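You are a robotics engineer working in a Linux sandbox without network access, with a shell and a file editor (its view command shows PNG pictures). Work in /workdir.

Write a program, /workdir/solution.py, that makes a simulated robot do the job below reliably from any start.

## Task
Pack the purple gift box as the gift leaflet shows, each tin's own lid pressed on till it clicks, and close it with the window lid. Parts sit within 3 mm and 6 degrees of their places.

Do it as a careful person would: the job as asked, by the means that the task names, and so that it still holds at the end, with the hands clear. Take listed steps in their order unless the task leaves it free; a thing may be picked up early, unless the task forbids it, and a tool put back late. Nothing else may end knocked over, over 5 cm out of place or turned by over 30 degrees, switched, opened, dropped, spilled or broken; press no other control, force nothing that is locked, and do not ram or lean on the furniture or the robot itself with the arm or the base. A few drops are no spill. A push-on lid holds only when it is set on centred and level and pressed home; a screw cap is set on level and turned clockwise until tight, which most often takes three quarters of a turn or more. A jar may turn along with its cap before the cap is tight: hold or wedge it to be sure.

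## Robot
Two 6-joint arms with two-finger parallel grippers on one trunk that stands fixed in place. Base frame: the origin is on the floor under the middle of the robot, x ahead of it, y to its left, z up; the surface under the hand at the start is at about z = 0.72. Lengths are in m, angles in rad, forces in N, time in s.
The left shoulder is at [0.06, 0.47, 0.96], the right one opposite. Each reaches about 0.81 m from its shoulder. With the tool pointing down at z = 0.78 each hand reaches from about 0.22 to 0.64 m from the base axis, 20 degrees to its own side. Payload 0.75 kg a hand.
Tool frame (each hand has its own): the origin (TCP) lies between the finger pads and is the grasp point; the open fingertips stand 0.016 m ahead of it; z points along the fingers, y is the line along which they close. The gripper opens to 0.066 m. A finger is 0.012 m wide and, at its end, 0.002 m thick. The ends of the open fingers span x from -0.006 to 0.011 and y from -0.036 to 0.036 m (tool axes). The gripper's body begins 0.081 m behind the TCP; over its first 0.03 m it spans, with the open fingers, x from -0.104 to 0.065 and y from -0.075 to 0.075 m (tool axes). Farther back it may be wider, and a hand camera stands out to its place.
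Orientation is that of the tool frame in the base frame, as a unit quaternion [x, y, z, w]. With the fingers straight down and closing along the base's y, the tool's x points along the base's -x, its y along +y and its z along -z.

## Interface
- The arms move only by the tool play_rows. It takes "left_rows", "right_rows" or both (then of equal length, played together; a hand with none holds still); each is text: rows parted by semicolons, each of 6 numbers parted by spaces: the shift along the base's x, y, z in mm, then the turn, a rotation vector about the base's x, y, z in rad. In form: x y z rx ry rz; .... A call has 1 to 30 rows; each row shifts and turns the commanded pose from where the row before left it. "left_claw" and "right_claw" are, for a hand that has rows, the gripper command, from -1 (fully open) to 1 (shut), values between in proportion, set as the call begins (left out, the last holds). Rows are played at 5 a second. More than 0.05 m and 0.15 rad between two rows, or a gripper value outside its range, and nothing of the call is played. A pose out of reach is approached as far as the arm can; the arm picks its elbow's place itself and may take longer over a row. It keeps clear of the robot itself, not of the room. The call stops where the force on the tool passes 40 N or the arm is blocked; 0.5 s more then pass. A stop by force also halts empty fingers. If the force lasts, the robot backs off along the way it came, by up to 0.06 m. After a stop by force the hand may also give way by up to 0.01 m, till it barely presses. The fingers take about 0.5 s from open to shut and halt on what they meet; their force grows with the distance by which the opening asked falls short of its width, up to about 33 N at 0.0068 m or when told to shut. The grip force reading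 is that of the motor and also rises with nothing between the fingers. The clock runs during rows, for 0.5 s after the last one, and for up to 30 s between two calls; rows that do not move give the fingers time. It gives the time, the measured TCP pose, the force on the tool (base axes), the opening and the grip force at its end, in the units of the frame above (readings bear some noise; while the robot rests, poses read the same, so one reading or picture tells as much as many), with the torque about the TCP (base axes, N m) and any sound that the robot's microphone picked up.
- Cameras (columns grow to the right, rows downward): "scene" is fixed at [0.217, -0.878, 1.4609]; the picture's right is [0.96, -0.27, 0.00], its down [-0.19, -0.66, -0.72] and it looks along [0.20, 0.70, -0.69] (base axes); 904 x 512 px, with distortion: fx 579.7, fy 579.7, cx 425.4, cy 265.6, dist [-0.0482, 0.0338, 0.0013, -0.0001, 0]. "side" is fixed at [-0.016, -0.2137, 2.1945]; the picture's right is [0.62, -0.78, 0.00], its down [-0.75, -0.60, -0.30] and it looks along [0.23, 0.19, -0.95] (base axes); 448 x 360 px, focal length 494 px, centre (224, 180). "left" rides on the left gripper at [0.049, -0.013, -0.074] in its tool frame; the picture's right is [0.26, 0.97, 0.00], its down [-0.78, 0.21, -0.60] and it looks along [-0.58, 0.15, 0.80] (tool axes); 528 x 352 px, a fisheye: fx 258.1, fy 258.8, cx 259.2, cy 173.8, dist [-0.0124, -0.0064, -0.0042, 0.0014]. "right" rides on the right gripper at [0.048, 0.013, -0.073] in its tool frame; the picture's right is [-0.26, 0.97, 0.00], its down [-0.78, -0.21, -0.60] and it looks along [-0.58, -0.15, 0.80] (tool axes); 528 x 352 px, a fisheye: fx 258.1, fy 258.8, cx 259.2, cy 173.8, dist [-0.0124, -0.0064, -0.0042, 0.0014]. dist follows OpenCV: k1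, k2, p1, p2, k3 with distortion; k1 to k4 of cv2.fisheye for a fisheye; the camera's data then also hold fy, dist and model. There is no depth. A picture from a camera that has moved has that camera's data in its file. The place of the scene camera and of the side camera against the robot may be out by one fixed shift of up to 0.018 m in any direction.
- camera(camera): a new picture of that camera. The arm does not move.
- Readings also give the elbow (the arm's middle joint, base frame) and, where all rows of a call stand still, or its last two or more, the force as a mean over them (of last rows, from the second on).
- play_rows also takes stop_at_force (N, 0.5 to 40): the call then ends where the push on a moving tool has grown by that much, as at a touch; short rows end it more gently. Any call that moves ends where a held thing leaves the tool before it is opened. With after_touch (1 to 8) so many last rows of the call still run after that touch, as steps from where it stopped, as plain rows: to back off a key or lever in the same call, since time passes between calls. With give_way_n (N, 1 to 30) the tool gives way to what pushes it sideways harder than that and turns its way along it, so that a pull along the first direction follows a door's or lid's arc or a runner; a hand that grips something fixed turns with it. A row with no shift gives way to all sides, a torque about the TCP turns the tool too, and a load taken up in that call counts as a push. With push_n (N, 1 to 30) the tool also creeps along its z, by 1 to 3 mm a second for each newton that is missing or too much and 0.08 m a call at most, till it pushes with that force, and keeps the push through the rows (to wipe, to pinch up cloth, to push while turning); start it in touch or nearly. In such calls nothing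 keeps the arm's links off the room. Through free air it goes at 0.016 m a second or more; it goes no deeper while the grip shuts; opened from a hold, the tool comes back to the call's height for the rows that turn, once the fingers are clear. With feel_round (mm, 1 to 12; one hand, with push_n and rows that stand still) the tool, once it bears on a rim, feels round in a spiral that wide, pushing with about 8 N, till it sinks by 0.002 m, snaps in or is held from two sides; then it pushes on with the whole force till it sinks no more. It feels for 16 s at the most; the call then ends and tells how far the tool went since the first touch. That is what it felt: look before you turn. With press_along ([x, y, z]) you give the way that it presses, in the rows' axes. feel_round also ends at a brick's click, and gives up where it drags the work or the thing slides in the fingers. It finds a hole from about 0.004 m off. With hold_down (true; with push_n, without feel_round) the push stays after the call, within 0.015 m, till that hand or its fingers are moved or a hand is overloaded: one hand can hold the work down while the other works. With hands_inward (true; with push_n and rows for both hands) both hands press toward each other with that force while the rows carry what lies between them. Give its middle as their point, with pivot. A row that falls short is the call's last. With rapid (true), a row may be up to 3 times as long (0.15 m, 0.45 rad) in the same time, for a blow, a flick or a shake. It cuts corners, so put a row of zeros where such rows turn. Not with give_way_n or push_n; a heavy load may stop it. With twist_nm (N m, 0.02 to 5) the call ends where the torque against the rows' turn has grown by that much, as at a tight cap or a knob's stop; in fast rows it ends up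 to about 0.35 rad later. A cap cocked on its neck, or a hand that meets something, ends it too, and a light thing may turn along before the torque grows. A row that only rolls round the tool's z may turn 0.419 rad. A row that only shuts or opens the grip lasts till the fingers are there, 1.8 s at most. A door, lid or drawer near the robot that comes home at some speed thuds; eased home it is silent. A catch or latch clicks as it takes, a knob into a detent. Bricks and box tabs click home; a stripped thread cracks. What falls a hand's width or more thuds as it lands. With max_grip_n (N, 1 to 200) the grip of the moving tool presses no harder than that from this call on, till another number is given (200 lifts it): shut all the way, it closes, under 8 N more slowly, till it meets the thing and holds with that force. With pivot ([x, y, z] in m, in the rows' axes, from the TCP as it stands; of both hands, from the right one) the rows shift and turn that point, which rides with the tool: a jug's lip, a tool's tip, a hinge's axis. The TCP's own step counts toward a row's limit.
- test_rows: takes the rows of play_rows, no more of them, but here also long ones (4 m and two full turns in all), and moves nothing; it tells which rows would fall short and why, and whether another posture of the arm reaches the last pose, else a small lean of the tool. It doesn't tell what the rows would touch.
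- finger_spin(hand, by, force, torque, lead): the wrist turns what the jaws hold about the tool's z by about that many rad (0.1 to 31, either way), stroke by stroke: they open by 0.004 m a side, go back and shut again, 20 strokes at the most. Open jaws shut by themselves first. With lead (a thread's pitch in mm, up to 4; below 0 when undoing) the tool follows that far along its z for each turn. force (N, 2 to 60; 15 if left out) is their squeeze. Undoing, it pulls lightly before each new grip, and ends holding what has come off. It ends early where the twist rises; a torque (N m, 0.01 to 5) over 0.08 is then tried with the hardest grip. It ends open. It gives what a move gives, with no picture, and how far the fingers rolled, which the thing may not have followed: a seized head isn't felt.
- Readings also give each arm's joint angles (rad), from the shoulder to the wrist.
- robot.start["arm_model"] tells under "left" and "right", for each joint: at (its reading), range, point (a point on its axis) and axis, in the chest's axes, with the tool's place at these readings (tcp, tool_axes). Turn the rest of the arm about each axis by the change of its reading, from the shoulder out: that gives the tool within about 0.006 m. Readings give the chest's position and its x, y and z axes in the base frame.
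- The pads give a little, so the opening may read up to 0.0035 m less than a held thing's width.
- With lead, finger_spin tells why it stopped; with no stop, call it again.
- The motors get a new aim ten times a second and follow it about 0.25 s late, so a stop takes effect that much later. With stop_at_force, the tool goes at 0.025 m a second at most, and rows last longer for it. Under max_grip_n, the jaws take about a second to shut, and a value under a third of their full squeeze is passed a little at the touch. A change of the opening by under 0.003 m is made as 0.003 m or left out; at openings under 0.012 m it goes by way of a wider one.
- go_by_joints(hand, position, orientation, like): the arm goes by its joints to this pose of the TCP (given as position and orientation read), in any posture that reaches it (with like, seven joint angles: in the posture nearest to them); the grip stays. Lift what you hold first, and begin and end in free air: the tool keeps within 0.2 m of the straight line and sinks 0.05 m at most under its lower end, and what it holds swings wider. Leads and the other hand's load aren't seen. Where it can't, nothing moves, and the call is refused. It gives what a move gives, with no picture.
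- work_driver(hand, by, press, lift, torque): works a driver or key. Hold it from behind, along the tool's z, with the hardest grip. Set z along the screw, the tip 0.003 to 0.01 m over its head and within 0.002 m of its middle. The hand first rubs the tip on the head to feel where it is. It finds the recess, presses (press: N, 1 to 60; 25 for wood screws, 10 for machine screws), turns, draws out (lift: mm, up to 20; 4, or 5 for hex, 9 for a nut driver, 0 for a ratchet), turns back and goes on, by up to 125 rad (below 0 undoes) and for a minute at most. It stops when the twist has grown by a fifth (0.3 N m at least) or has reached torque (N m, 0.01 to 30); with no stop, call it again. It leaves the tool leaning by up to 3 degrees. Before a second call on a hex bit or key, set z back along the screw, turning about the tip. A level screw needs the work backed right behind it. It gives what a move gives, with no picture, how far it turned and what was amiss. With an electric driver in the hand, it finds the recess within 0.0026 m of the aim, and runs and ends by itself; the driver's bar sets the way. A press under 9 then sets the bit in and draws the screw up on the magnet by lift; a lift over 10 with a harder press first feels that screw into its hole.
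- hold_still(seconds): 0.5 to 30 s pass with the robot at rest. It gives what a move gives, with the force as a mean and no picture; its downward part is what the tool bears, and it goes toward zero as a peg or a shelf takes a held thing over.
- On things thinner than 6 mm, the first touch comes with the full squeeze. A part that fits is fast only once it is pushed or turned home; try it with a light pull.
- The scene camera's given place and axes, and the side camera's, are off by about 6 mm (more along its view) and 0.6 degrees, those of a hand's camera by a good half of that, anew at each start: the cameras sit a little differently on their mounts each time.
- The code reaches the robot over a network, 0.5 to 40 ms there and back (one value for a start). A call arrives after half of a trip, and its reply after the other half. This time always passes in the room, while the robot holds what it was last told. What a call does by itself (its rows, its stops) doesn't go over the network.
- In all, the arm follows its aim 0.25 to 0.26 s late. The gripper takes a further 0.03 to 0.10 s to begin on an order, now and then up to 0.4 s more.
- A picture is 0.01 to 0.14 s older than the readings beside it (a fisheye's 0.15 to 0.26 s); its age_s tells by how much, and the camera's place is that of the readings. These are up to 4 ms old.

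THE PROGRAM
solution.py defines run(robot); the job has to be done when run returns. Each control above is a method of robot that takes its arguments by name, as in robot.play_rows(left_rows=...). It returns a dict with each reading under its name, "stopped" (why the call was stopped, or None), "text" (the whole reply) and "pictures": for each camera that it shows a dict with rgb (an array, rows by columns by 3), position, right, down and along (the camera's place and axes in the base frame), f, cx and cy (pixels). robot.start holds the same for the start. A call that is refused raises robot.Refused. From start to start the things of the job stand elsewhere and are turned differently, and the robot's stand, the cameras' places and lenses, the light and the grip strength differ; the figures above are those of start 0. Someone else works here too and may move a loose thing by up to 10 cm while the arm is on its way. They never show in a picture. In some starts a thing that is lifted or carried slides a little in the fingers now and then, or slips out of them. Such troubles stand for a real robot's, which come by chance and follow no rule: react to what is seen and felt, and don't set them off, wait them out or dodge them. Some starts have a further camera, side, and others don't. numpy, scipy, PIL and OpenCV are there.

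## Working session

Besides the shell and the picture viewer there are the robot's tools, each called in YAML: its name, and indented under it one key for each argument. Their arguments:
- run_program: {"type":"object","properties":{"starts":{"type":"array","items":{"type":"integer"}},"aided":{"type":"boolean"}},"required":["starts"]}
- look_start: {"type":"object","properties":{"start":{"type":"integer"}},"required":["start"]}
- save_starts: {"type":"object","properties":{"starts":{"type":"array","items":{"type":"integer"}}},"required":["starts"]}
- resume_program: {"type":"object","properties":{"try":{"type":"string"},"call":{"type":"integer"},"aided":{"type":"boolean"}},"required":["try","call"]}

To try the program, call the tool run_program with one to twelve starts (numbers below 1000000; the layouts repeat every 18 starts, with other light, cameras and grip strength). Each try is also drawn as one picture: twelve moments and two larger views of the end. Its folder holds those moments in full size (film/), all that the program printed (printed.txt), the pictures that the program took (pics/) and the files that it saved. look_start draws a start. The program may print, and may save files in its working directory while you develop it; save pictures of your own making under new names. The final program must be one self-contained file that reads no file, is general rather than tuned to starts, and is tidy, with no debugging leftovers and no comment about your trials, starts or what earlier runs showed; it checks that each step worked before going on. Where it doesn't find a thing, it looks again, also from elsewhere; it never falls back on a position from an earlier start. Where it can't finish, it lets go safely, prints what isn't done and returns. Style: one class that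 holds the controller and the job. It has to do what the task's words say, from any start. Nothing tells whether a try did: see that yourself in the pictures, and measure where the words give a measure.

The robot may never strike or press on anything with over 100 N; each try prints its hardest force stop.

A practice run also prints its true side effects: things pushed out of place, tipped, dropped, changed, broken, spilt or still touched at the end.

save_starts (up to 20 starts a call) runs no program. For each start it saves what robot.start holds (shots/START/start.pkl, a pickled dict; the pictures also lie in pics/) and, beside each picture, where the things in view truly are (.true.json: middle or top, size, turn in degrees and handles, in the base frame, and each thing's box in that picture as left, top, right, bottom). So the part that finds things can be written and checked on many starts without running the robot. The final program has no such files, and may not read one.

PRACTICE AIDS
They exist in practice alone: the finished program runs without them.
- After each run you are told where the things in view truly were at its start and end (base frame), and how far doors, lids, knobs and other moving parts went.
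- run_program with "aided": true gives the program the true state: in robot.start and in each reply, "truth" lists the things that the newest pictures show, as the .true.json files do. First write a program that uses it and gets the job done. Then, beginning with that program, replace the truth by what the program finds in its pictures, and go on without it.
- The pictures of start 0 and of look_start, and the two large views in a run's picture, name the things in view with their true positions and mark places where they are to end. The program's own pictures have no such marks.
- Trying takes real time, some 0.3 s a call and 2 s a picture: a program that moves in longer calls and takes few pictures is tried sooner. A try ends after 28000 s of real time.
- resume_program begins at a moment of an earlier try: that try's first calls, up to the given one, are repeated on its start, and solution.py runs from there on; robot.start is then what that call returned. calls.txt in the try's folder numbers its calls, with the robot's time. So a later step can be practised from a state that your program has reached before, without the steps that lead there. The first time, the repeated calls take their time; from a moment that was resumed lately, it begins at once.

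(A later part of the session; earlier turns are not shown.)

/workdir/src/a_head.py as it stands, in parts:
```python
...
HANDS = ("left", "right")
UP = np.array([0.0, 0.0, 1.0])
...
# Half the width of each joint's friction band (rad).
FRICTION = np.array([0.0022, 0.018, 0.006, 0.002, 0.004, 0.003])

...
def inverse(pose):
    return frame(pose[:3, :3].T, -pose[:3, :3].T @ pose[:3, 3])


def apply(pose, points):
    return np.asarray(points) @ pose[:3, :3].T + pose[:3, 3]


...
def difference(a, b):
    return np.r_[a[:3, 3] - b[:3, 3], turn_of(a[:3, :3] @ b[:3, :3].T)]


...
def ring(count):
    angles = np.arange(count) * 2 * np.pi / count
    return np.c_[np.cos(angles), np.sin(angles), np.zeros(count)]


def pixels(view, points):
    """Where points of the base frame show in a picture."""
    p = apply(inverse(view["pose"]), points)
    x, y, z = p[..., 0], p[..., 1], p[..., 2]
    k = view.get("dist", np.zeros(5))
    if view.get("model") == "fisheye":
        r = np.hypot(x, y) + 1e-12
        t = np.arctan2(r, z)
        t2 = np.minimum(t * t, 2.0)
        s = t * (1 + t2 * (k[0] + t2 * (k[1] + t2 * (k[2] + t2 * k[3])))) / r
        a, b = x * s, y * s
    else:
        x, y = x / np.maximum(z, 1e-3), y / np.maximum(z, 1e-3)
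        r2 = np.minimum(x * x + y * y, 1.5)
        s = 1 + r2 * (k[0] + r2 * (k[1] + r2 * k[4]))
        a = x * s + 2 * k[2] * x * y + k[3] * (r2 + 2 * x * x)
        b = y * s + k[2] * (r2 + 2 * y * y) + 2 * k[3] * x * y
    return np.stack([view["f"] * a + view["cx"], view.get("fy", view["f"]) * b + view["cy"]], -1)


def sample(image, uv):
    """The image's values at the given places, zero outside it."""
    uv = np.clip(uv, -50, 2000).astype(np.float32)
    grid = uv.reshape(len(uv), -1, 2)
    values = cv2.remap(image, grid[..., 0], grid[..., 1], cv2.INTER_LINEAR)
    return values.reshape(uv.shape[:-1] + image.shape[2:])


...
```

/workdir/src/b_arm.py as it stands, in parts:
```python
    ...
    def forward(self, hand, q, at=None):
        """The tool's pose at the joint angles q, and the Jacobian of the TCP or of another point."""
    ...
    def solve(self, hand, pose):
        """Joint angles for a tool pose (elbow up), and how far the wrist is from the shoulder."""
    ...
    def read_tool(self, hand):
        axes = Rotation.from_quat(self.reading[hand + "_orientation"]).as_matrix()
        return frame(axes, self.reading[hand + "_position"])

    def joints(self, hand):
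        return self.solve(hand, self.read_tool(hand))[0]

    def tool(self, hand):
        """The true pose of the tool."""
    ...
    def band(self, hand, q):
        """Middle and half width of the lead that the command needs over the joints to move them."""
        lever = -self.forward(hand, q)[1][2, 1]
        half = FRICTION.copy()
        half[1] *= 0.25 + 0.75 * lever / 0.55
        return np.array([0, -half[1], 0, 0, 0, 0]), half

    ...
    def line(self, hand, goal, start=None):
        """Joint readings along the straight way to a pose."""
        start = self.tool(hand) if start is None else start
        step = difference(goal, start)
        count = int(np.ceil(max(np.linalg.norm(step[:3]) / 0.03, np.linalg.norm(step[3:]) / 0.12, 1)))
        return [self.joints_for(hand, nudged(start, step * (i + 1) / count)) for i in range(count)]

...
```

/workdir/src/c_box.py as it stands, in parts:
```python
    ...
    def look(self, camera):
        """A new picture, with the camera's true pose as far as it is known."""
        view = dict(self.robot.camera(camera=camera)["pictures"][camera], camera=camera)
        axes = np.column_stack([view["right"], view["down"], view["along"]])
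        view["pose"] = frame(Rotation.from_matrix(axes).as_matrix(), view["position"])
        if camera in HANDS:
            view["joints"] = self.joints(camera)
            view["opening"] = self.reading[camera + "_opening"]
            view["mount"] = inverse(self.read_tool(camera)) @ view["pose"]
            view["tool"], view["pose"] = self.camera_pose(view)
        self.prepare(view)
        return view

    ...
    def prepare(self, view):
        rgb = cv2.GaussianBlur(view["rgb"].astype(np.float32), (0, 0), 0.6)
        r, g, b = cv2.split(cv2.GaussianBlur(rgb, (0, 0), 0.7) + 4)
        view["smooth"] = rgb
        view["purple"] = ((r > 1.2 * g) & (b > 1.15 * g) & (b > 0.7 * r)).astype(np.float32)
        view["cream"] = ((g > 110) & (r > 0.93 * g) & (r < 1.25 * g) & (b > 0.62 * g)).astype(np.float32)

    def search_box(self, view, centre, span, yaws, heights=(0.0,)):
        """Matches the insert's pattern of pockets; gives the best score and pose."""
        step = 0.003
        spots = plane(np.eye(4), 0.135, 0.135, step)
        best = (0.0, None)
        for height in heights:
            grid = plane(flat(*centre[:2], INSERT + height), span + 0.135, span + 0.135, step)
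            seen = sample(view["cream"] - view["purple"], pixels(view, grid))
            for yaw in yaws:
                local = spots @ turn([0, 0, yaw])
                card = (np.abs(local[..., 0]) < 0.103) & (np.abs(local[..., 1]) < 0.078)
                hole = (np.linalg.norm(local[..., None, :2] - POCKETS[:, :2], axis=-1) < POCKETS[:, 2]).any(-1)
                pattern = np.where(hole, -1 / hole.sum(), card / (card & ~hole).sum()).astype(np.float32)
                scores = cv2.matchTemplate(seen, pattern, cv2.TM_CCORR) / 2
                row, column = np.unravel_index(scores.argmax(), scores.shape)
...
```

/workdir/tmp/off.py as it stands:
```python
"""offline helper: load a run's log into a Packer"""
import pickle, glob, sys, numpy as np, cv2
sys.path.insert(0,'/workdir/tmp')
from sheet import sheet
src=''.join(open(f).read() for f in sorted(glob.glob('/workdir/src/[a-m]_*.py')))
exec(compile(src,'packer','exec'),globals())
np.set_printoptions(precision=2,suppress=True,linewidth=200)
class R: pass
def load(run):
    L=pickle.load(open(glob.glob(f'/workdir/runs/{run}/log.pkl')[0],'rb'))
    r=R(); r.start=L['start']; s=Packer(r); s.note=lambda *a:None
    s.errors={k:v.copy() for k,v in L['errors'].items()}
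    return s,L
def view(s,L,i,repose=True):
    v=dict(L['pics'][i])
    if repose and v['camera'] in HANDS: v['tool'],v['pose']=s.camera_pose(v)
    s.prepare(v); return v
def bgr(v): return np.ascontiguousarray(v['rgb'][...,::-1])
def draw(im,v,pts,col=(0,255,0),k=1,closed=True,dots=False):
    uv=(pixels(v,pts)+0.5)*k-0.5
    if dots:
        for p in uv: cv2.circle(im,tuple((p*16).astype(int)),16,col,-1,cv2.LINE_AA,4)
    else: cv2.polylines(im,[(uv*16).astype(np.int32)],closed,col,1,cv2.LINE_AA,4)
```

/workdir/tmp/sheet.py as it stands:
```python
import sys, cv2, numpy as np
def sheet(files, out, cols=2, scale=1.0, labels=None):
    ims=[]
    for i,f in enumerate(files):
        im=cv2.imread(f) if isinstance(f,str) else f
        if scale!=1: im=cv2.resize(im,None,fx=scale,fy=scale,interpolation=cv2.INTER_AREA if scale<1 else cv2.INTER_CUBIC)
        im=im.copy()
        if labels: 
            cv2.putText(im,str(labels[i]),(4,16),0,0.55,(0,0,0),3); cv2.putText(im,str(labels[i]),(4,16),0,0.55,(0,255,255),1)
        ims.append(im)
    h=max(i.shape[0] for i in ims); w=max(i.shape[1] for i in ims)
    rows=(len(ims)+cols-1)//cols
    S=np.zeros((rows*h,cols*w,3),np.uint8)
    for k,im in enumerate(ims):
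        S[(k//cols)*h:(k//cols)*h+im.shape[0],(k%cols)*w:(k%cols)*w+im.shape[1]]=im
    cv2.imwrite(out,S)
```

View /workdir/tmp/a.png

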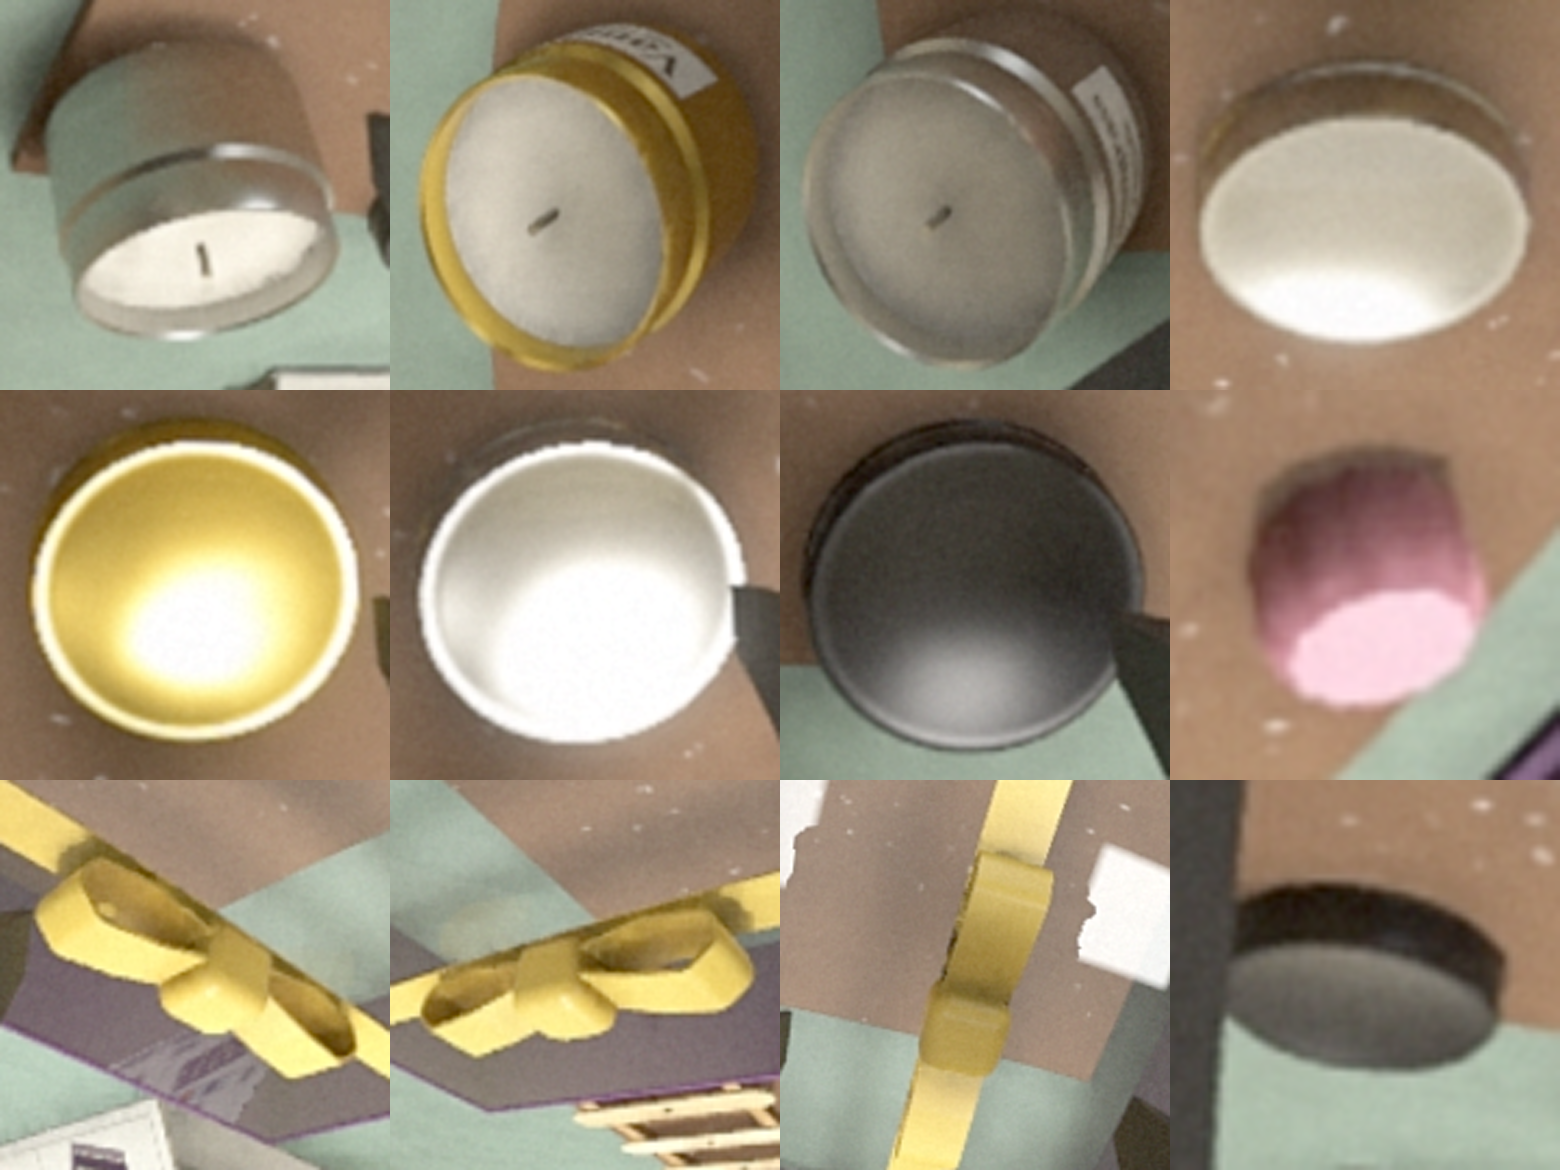

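```bash
cd /workdir/tmp && cat > b1.py <<'EOF'
from off import *
from scipy.optimize import least_squares
s,L=load('007_start0')
A,B=view(s,L,24),view(s,L,22)
obs={'tipL':((192,150),(236,137),1),'padL':((199,163),(243,152),1),'outL':((98,222),(138,217),1),'knuL':((40,240),(85,232),1),'inL':((182,345),(232,343),1),
'tipR':((343,113),(295,123),-1),'outR':((440,143),(372,160),-1),'knuR':((505,145),(440,153),-1),'inR':((408,315),(363,318),-1)}
for k,(a,b,_) in obs.items():
  best=None
  for sg in(1,-1):
    f=lambda p:np.concatenate([pixels(v,apply(v['tool'],[[p[0],sg*(p[1]+v['opening']/2),p[2]]]))[0]-u for v,u in((A,a),(B,b))])
    r=least_squares(f,[0.006,0.0,0.0],x_scale=.001)
    if best is None or r.cost<best[0]: best=(r.cost,sg,r.x*1000)
  print(k,best)
OUT=np.array([[.0065,-.0003,.0165],[.0065,.0025,.0165],[.014,.026,-.031],[.03,.042,-.036],[.03,.06,-.07],[.0,.0,-.07],[-.016,-.0003,-.045],[-.006,-.0003,.0165]])
ims=[]
for run,ids in(('007_start0',(24,22,23)),('007_start5',(52,54,55))):
  s,L=load(run)
  for i in ids:
    v=view(s,L,i); im=(255*(bgr(v)/255.)**.6).astype(np.uint8)
    for sg in(1,-1):
        P=(OUT+[0,v['opening']/2,0])*[1,sg,1]; P=np.concatenate([np.linspace(P[j],P[(j+1)%len(P)],6) for j in range(len(P))])
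        draw(im,v,apply(v['tool'],P),(0,0,255))
    ims.append(im)
sheet(ims,'a.png',3)
EOF
python3 b1.py
```

```text
tipL (np.float64(0.06850062706621067), -1, array([ 7.73, -0.64, 15.57]))
padL (np.float64(0.10602919578598362), -1, array([ 1.04, -1.71, 14.02]))
outL (np.float64(2.444356078159918), -1, array([  9.17,  31.27, -24.38]))
knuL (np.float64(0.08338322807598658), -1, array([ 31.02,  18.95, -52.96]))
inL (np.float64(1.2418960485024855), -1, array([-33.1 ,  10.14, -54.  ]))
tipR (np.float64(0.30644692795403394), 1, array([ 8.75,  0.75, 14.44]))
outR (np.float64(3.139825941060741), 1, array([ 18.48,  15.94, -31.92]))
knuR (np.float64(11.153463797384799), 1, array([ 26.08,  25.87, -45.72]))
inR (np.float64(19.361597078369215), 1, array([-58.11,  14.61, -44.63]))
```

View /workdir/tmp/a.png

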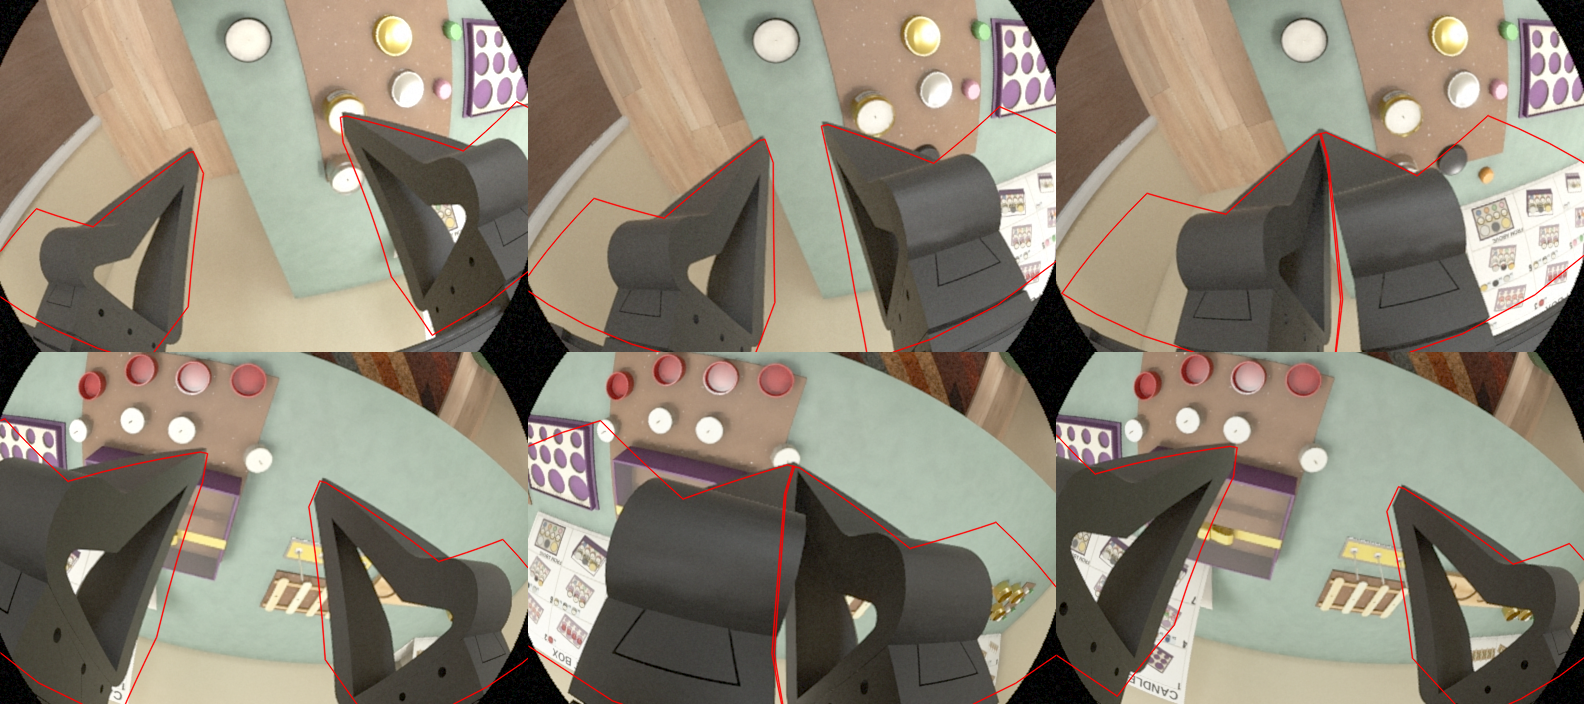

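```bash
cd /workdir && python3 - <<'EOF'
p='src/b_arm.py'; t=open(p).read()
t=t.replace('''        return self.solve(hand, self.read_tool(hand))[0]

    def tool''','''        """The joint angles that agree best with all that the arm reads."""
        q = np.array(self.reading[hand + "_joint angles"])[[0, 1, 3, 4, 5, 6]] * self.links[hand]["signs"]
        pose, jacobian = self.forward(hand, q)
        weights = np.array([0.00015] * 3 + [0.0012] * 3) ** -2
        information = jacobian.T @ (jacobian * weights[:, None]) + np.eye(6) / 0.0006 ** 2
        return q + np.linalg.solve(information, jacobian.T @ (weights * difference(self.read_tool(hand), pose)))

    def tool''')
t=t.replace('''        lever = -self.forward(hand, q)[1][2, 1]
        half = FRICTION.copy()
        half[1] *= 0.25 + 0.75 * lever / 0.55
        return np.array([0, -half[1], 0, 0, 0, 0]), half''','''        load = -self.forward(hand, q)[1][2, 1] / 0.55
        half = FRICTION.copy()
        half[1] *= 0.25 + 0.75 * load
        return np.array([0, -0.024 * load, -0.006, 0, 0, 0]), half''')
open(p,'w').write(t)
p='src/a_head.py'; t=open(p).read()
t=t.replace("FRICTION = np.array([0.0022, 0.018, 0.006, 0.002, 0.004, 0.003])","""FRICTION = np.array([0.003, 0.019, 0.0065, 0.002, 0.004, 0.004])

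# A finger's outline as its camera sees it, from the middle of its pad (tool axes).
FINGER = np.array([[0.0075, -0.0003, 0.0165], [0.0075, 0.0025, 0.0165], [0.015, 0.026, -0.031], [0.03, 0.036, -0.04],
                   [0.035, 0.06, -0.075], [0.0, 0.0, -0.075], [-0.014, -0.0003, -0.045], [-0.006, -0.0003, 0.0165]])""")
open(p,'w').write(t)
p='src/c_box.py'; t=open(p).read()
t=t.replace('''view["mount"] = inverse(self.read_tool(camera)) @ view["pose"]''','''view["mount"] = inverse(self.forward(camera, view["joints"])[0]) @ view["pose"]''')
t=t.replace('''        view["cream"] = ((g > 110) & (r > 0.93 * g) & (r < 1.25 * g) & (b > 0.62 * g)).astype(np.float32)
''','''        view["cream"] = ((g > 110) & (r > 0.93 * g) & (r < 1.25 * g) & (b > 0.62 * g)).astype(np.float32)
        rows, columns = np.indices(g.shape)
        free = (np.hypot(rows - view["cy"], columns - view["cx"]) < 255) & (rows < 320)
        view["free"] = free.astype(np.uint8)
        if view["camera"] in HANDS:
            for side in (1, -1):
                corners = (FINGER + [0, view["opening"] / 2, 0]) * [1, side, 1]
                self.hide(view, view["free"], apply(view["tool"], polygon(corners)), 3)

    @staticmethod
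    def hide(view, mask, outline, margin):
        """Marks the part of a picture within an outline as hidden."""
        corners = [np.round(np.clip(pixels(view, outline), -2000, 2000)).astype(np.int32)]
        cv2.fillPoly(mask, corners, 0)
        cv2.polylines(mask, corners, True, 0, 2 * margin)
''')
open(p,'w').write(t)
p='src/a_head.py'; t=open(p).read()
t=t.replace('''def pixels(view, points):''','''def polygon(corners, count=6):
    """Points along the sides of a closed figure."""
    return np.concatenate([np.linspace(a, b, count, endpoint=False) for a, b in zip(corners, np.roll(corners, -1, 0))])


def pixels(view, points):''')
open(p,'w').write(t)
EOF
cd tmp && cat > b2.py <<'EOF'
# (z,r) edge maps for each kind: the top circle is fitted per object over all views, then gradients are accumulated
from off import *
from scipy.optimize import minimize
def grad(v,P,N):
    uv=pixels(v,P); d=pixels(v,P+1e-4*N)-uv
    T=pixels(v,P+1e-4*np.cross(UP,N))-uv; n=np.stack([T[...,1],-T[...,0]],-1); n/=np.linalg.norm(n,axis=-1,keepdims=True)
    g=np.linalg.norm(sample(v['smooth'],uv+.7*n)-sample(v['smooth'],uv-.7*n),axis=-1)
    return g/(g+25), sample(v['free'].astype(np.float32),uv)>0.99
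R=ring(60)
init={'cup':(.017,.0205),'refill':(.017,.018),'melt':(.019,.0125),'tube':(.042,.015),'candle':(.039,.026),'lid':(.011,.0275)}
objs=[]
for run in('007_start0','009_start0','007_start5','007_start16'):
    s,L=load(run); V=[view(s,L,i) for i,p in enumerate(L['pics']) if p['camera'] in HANDS]
    T={}
    for p in L['pics']:
        for t in p['truth']: T[(t['name'],tuple(t['centre']))]=t
    T=list(T.values()); b=[t for t in T if 'box' in t['name']][0]
    if run=='009_start0': T+=[dict(name=n+' lid',centre=c,tilt=0,foot_top_z=[.726]) for n,c in(('gold',[.347,-.305]),('silver',[.429,-.293]),('black',[.553,-.312]))]
    for t in T:
        k=[k for k in init if k in t['name'] and not(k=='refill' and 'cup' in t['name'])]
        if not k or t['tilt']>0: continue
        k=k[0]; c=np.array([*t['centre'][:2],t['foot_top_z'][0]]); z,r=init[k]
        vs=[v for v in V if np.linalg.norm(v['pose'][:3,3]-c)<0.23 and grad(v,c+[0,0,z]+R*r,R)[1].mean()>0.6]
        vs=[v for v in vs if (v['pose'][2,3]-c[2])/np.linalg.norm(v['pose'][:3,3]-c)>.4]
        if not vs: continue
        def sc(d):
            o=[grad(v,c+[d[0],d[1],z]+R*r,R) for v in vs]; return -np.mean([g[m].mean() if m.any() else 0 for g,m in o])
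        G=[(x,y) for x in np.arange(-.012,.0121,.001) for y in np.arange(-.012,.0121,.001)]
        d=minimize(sc,min(G,key=sc),method='Nelder-Mead',options=dict(xatol=2e-5)).x
        print(run,t['name'],len(vs),(d*1000).round(1),round(-sc(d),2))
        objs.append((k,t['name'],c+[*d,0],vs))
pickle.dump(objs,open('/tmp/objs.pkl','wb'))
EOF
python3 b2.py
```

```text
007_start0 gold gift candle 1 [-2.5 -6. ] 0.63
007_start0 black gift candle 1 [-4.5 -4.3] 0.67
007_start0 silver gift candle 1 [-1.6 -8.2] 0.5
007_start0 tea light refill 2 [ 8.6 -4.5] 0.81
007_start0 red tea light cup 2 [ 6.7 -4.5] 0.61
007_start0 tea light refill 5 [ 7.2 -4.7] 0.78
007_start0 red tea light cup 3 [ 7.2 -4.8] 0.61
007_start0 tea light refill 2 [ 6.3 -4.7] 0.76
007_start0 red tea light cup 2 [ 5.1 -3.9] 0.66
007_start0 pink wax melt 1 [ 1.  -4.7] 0.56
007_start0 green wax melt 1 [ 0.9 -3.5] 0.48
007_start0 orange wax melt 1 [ 2.2 -8.6] 0.45
007_start0 blue match tube 1 [-1.  -2.8] 0.52
009_start0 gold gift candle 2 [-1.8 -4.8] 0.54
009_start0 silver gift candle 2 [ 0.  -5.8] 0.43
009_start0 tea light refill 1 [ 7.4 -2.3] 0.81
009_start0 pink wax melt 1 [ 2.2 -4.3] 0.74
009_start0 green wax melt 1 [ 0.  -2.6] 0.69
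009_start0 gold lid 1 [ 4.9 -3.4] 0.86
009_start0 silver lid 2 [ 3.8 -2.7] 0.78
009_start0 black lid 2 [ 4.2 -5.9] 0.47
007_start5 gold gift candle 1 [ 0.  -5.7] 0.55
007_start5 black gift candle 2 [-1.3 -5.4] 0.54
007_start5 silver gift candle 2 [-1.2 -7.4] 0.48
007_start5 red tea light cup 2 [10.5 -3.3] 0.66
007_start5 red tea light cup 2 [ 9.8 -2.8] 0.66
007_start5 tea light refill 4 [10.  -4.1] 0.81
007_start5 red tea light cup 2 [ 8.4 -4.2] 0.54
007_start5 tea light refill 4 [ 8.8 -4.2] 0.81
007_start5 red tea light cup 2 [ 6.7 -3.9] 0.69
007_start5 tea light refill 3 [ 7.1 -4.7] 0.7
007_start5 pink wax melt 1 [ 1.1 -4.7] 0.5
007_start5 green wax melt 3 [ 2.  -4.4] 0.44
007_start5 orange wax melt 1 [-1.9 -7.1] 0.47
007_start5 blue match tube 1 [-1.4 -3.5] 0.46
007_start16 gold gift candle 2 [ 0.  -1.5] 0.61
007_start16 black gift candle 1 [ 0.8 -1.8] 0.6
007_start16 silver gift candle 2 [-2.1 -1.4] 0.52
007_start16 red tea light cup 2 [ 0.  -1.1] 0.61
007_start16 tea light refill 5 [ 0.  -0.9] 0.68
007_start16 tea light refill 6 [ 0.  -1.1] 0.66
007_start16 red tea light cup 5 [ 0.  -0.7] 0.57
007_start16 tea light refill 5 [ 0.  -1.4] 0.72
007_start16 red tea light cup 6 [-1.  0.] 0.57
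007_start16 tea light refill 6 [ 0.  -1.2] 0.74
007_start16 pink wax melt 2 [ 0.  -1.8] 0.54
007_start16 green wax melt 2 [ 0.6 -0.7] 0.53
007_start16 orange wax melt 1 [-1.9  0. ] 0.46
007_start16 blue match tube 1 [ 0.  -0.9] 0.5
```

```bash
cd /workdir/tmp && cat > b3.py <<'EOF'
from off import *
exec(open('b2.py').read().split("objs=[]")[0])
objs=pickle.load(open('/tmp/objs.pkl','rb'))
ims=[];lab=[]
groups={'cup':'cup','refill':'refill','melt':'melt','tube':'tube','gold tin':'gold gift','black tin':'black gift','silver tin':'silver gift','lid':'lid'}
zs=np.arange(.047,-.0041,-.00025); rs=np.arange(.008,.0331,.00025)
for g,key in groups.items():
  for side in(1,-1):
    A=np.zeros((len(zs),len(rs))); W=A+1e-6
    for k,name,c,vs in objs:
        if key not in name: continue
        for v in vs:
            toward=v['pose'][:3,3]-c; toward[2]=0; toward/=np.linalg.norm(toward)
            Rr=R[(R@toward)*side>-0.1]
            P=c+zs[:,None,None,None]*UP+rs[None,:,None,None]*Rr
            P=P.reshape(-1,len(Rr),3); gg,m=grad(v,P,np.broadcast_to(Rr,P.shape))
            A+=(gg*m).sum(1).reshape(A.shape); W+=m.sum(1).reshape(A.shape)
    A/=W; im=cv2.applyColorMap(np.clip(A/A.max()*255,0,255).astype(np.uint8),cv2.COLORMAP_TURBO); im=cv2.resize(im,None,fx=2,fy=2)
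    for z in range(0,50,10): cv2.line(im,(0,int((.047-z/1000)/.00025*2)),(202,int((.047-z/1000)/.00025*2)),(255,255,255),1)
    for r in (10,20,30): cv2.line(im,(int((r/1000-.008)/.00025*2),0),(int((r/1000-.008)/.00025*2),500),(255,255,255),1)
    ims.append(im); lab.append(g+(' near' if side>0 else ' far'))
    from scipy.ndimage import maximum_filter
    pk=np.argwhere((A==maximum_filter(A,7))&(A>0.45*A.max()))
    print(lab[-1],[(round(zs[a]*1000,1),round(rs[b]*1000,2),round(A[a,b],2)) for a,b in sorted(pk,key=lambda p:-A[tuple(p)])[:5]].__str__().replace('np.float64',''))
sheet(ims,'a.png',8,1,lab)
EOF
python3 b3.py
```

```text
cup near [((17.5), (20.5), (0.62)), ((0.7), (20.0), (0.41))]
cup far [((17.0), (19.5), (0.64)), ((1.5), (19.5), (0.4)), ((0.2), (20.25), (0.4)), ((4.5), (14.25), (0.37))]
refill near [((17.2), (17.75), (0.75))]
refill far [((17.7), (17.5), (0.75))]
melt near [((19.7), (12.5), (0.48)), ((0.7), (14.75), (0.37)), ((13.5), (15.0), (0.35)), ((-4.0), (10.75), (0.3))]
melt far [((18.5), (12.5), (0.58))]
tube near [((43.2), (15.0), (0.49)), ((32.0), (15.25), (0.49)), ((30.5), (15.0), (0.49)), ((10.2), (14.75), (0.47)), ((11.7), (15.0), (0.47))]
tube far [((41.5), (15.0), (0.51))]
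gold tin near [((39.5), (26.0), (0.63)), ((24.2), (25.75), (0.46)), ((29.2), (26.75), (0.45)), ((25.0), (23.25), (0.42)), ((27.5), (24.5), (0.41))]
gold tin far [((32.2), (24.75), (0.55)), ((30.7), (25.5), (0.55)), ((39.2), (25.75), (0.52)), ((41.5), (23.25), (0.47)), ((44.0), (16.5), (0.43))]
black tin near [((37.0), (25.0), (0.67)), ((26.2), (28.25), (0.52)), ((25.0), (23.75), (0.46)), ((31.5), (27.75), (0.43)), ((3.2), (28.5), (0.4))]
black tin far [((30.7), (25.25), (0.72)), ((37.2), (26.25), (0.67)), ((46.8), (16.75), (0.55)), ((25.7), (31.75), (0.39)), ((30.7), (21.75), (0.34))]
silver tin near [((39.5), (26.0), (0.54)), ((36.0), (22.0), (0.42)), ((26.2), (27.5), (0.41)), ((23.5), (24.75), (0.41)), ((28.2), (26.25), (0.41))]
silver tin far [((32.7), (24.0), (0.46)), ((38.0), (26.25), (0.42)), ((39.0), (25.75), (0.42)), ((42.2), (22.0), (0.38)), ((29.7), (29.75), (0.36))]
lid near [((12.0), (27.75), (0.67)), ((9.5), (25.5), (0.53)), ((-1.5), (25.75), (0.48)), ((-3.8), (25.5), (0.47)), ((36.7), (18.5), (0.3))]
lid far [((12.2), (26.75), (0.74)), ((2.2), (29.75), (0.43)), ((8.7), (25.75), (0.4)), ((23.7), (12.0), (0.35))]
```

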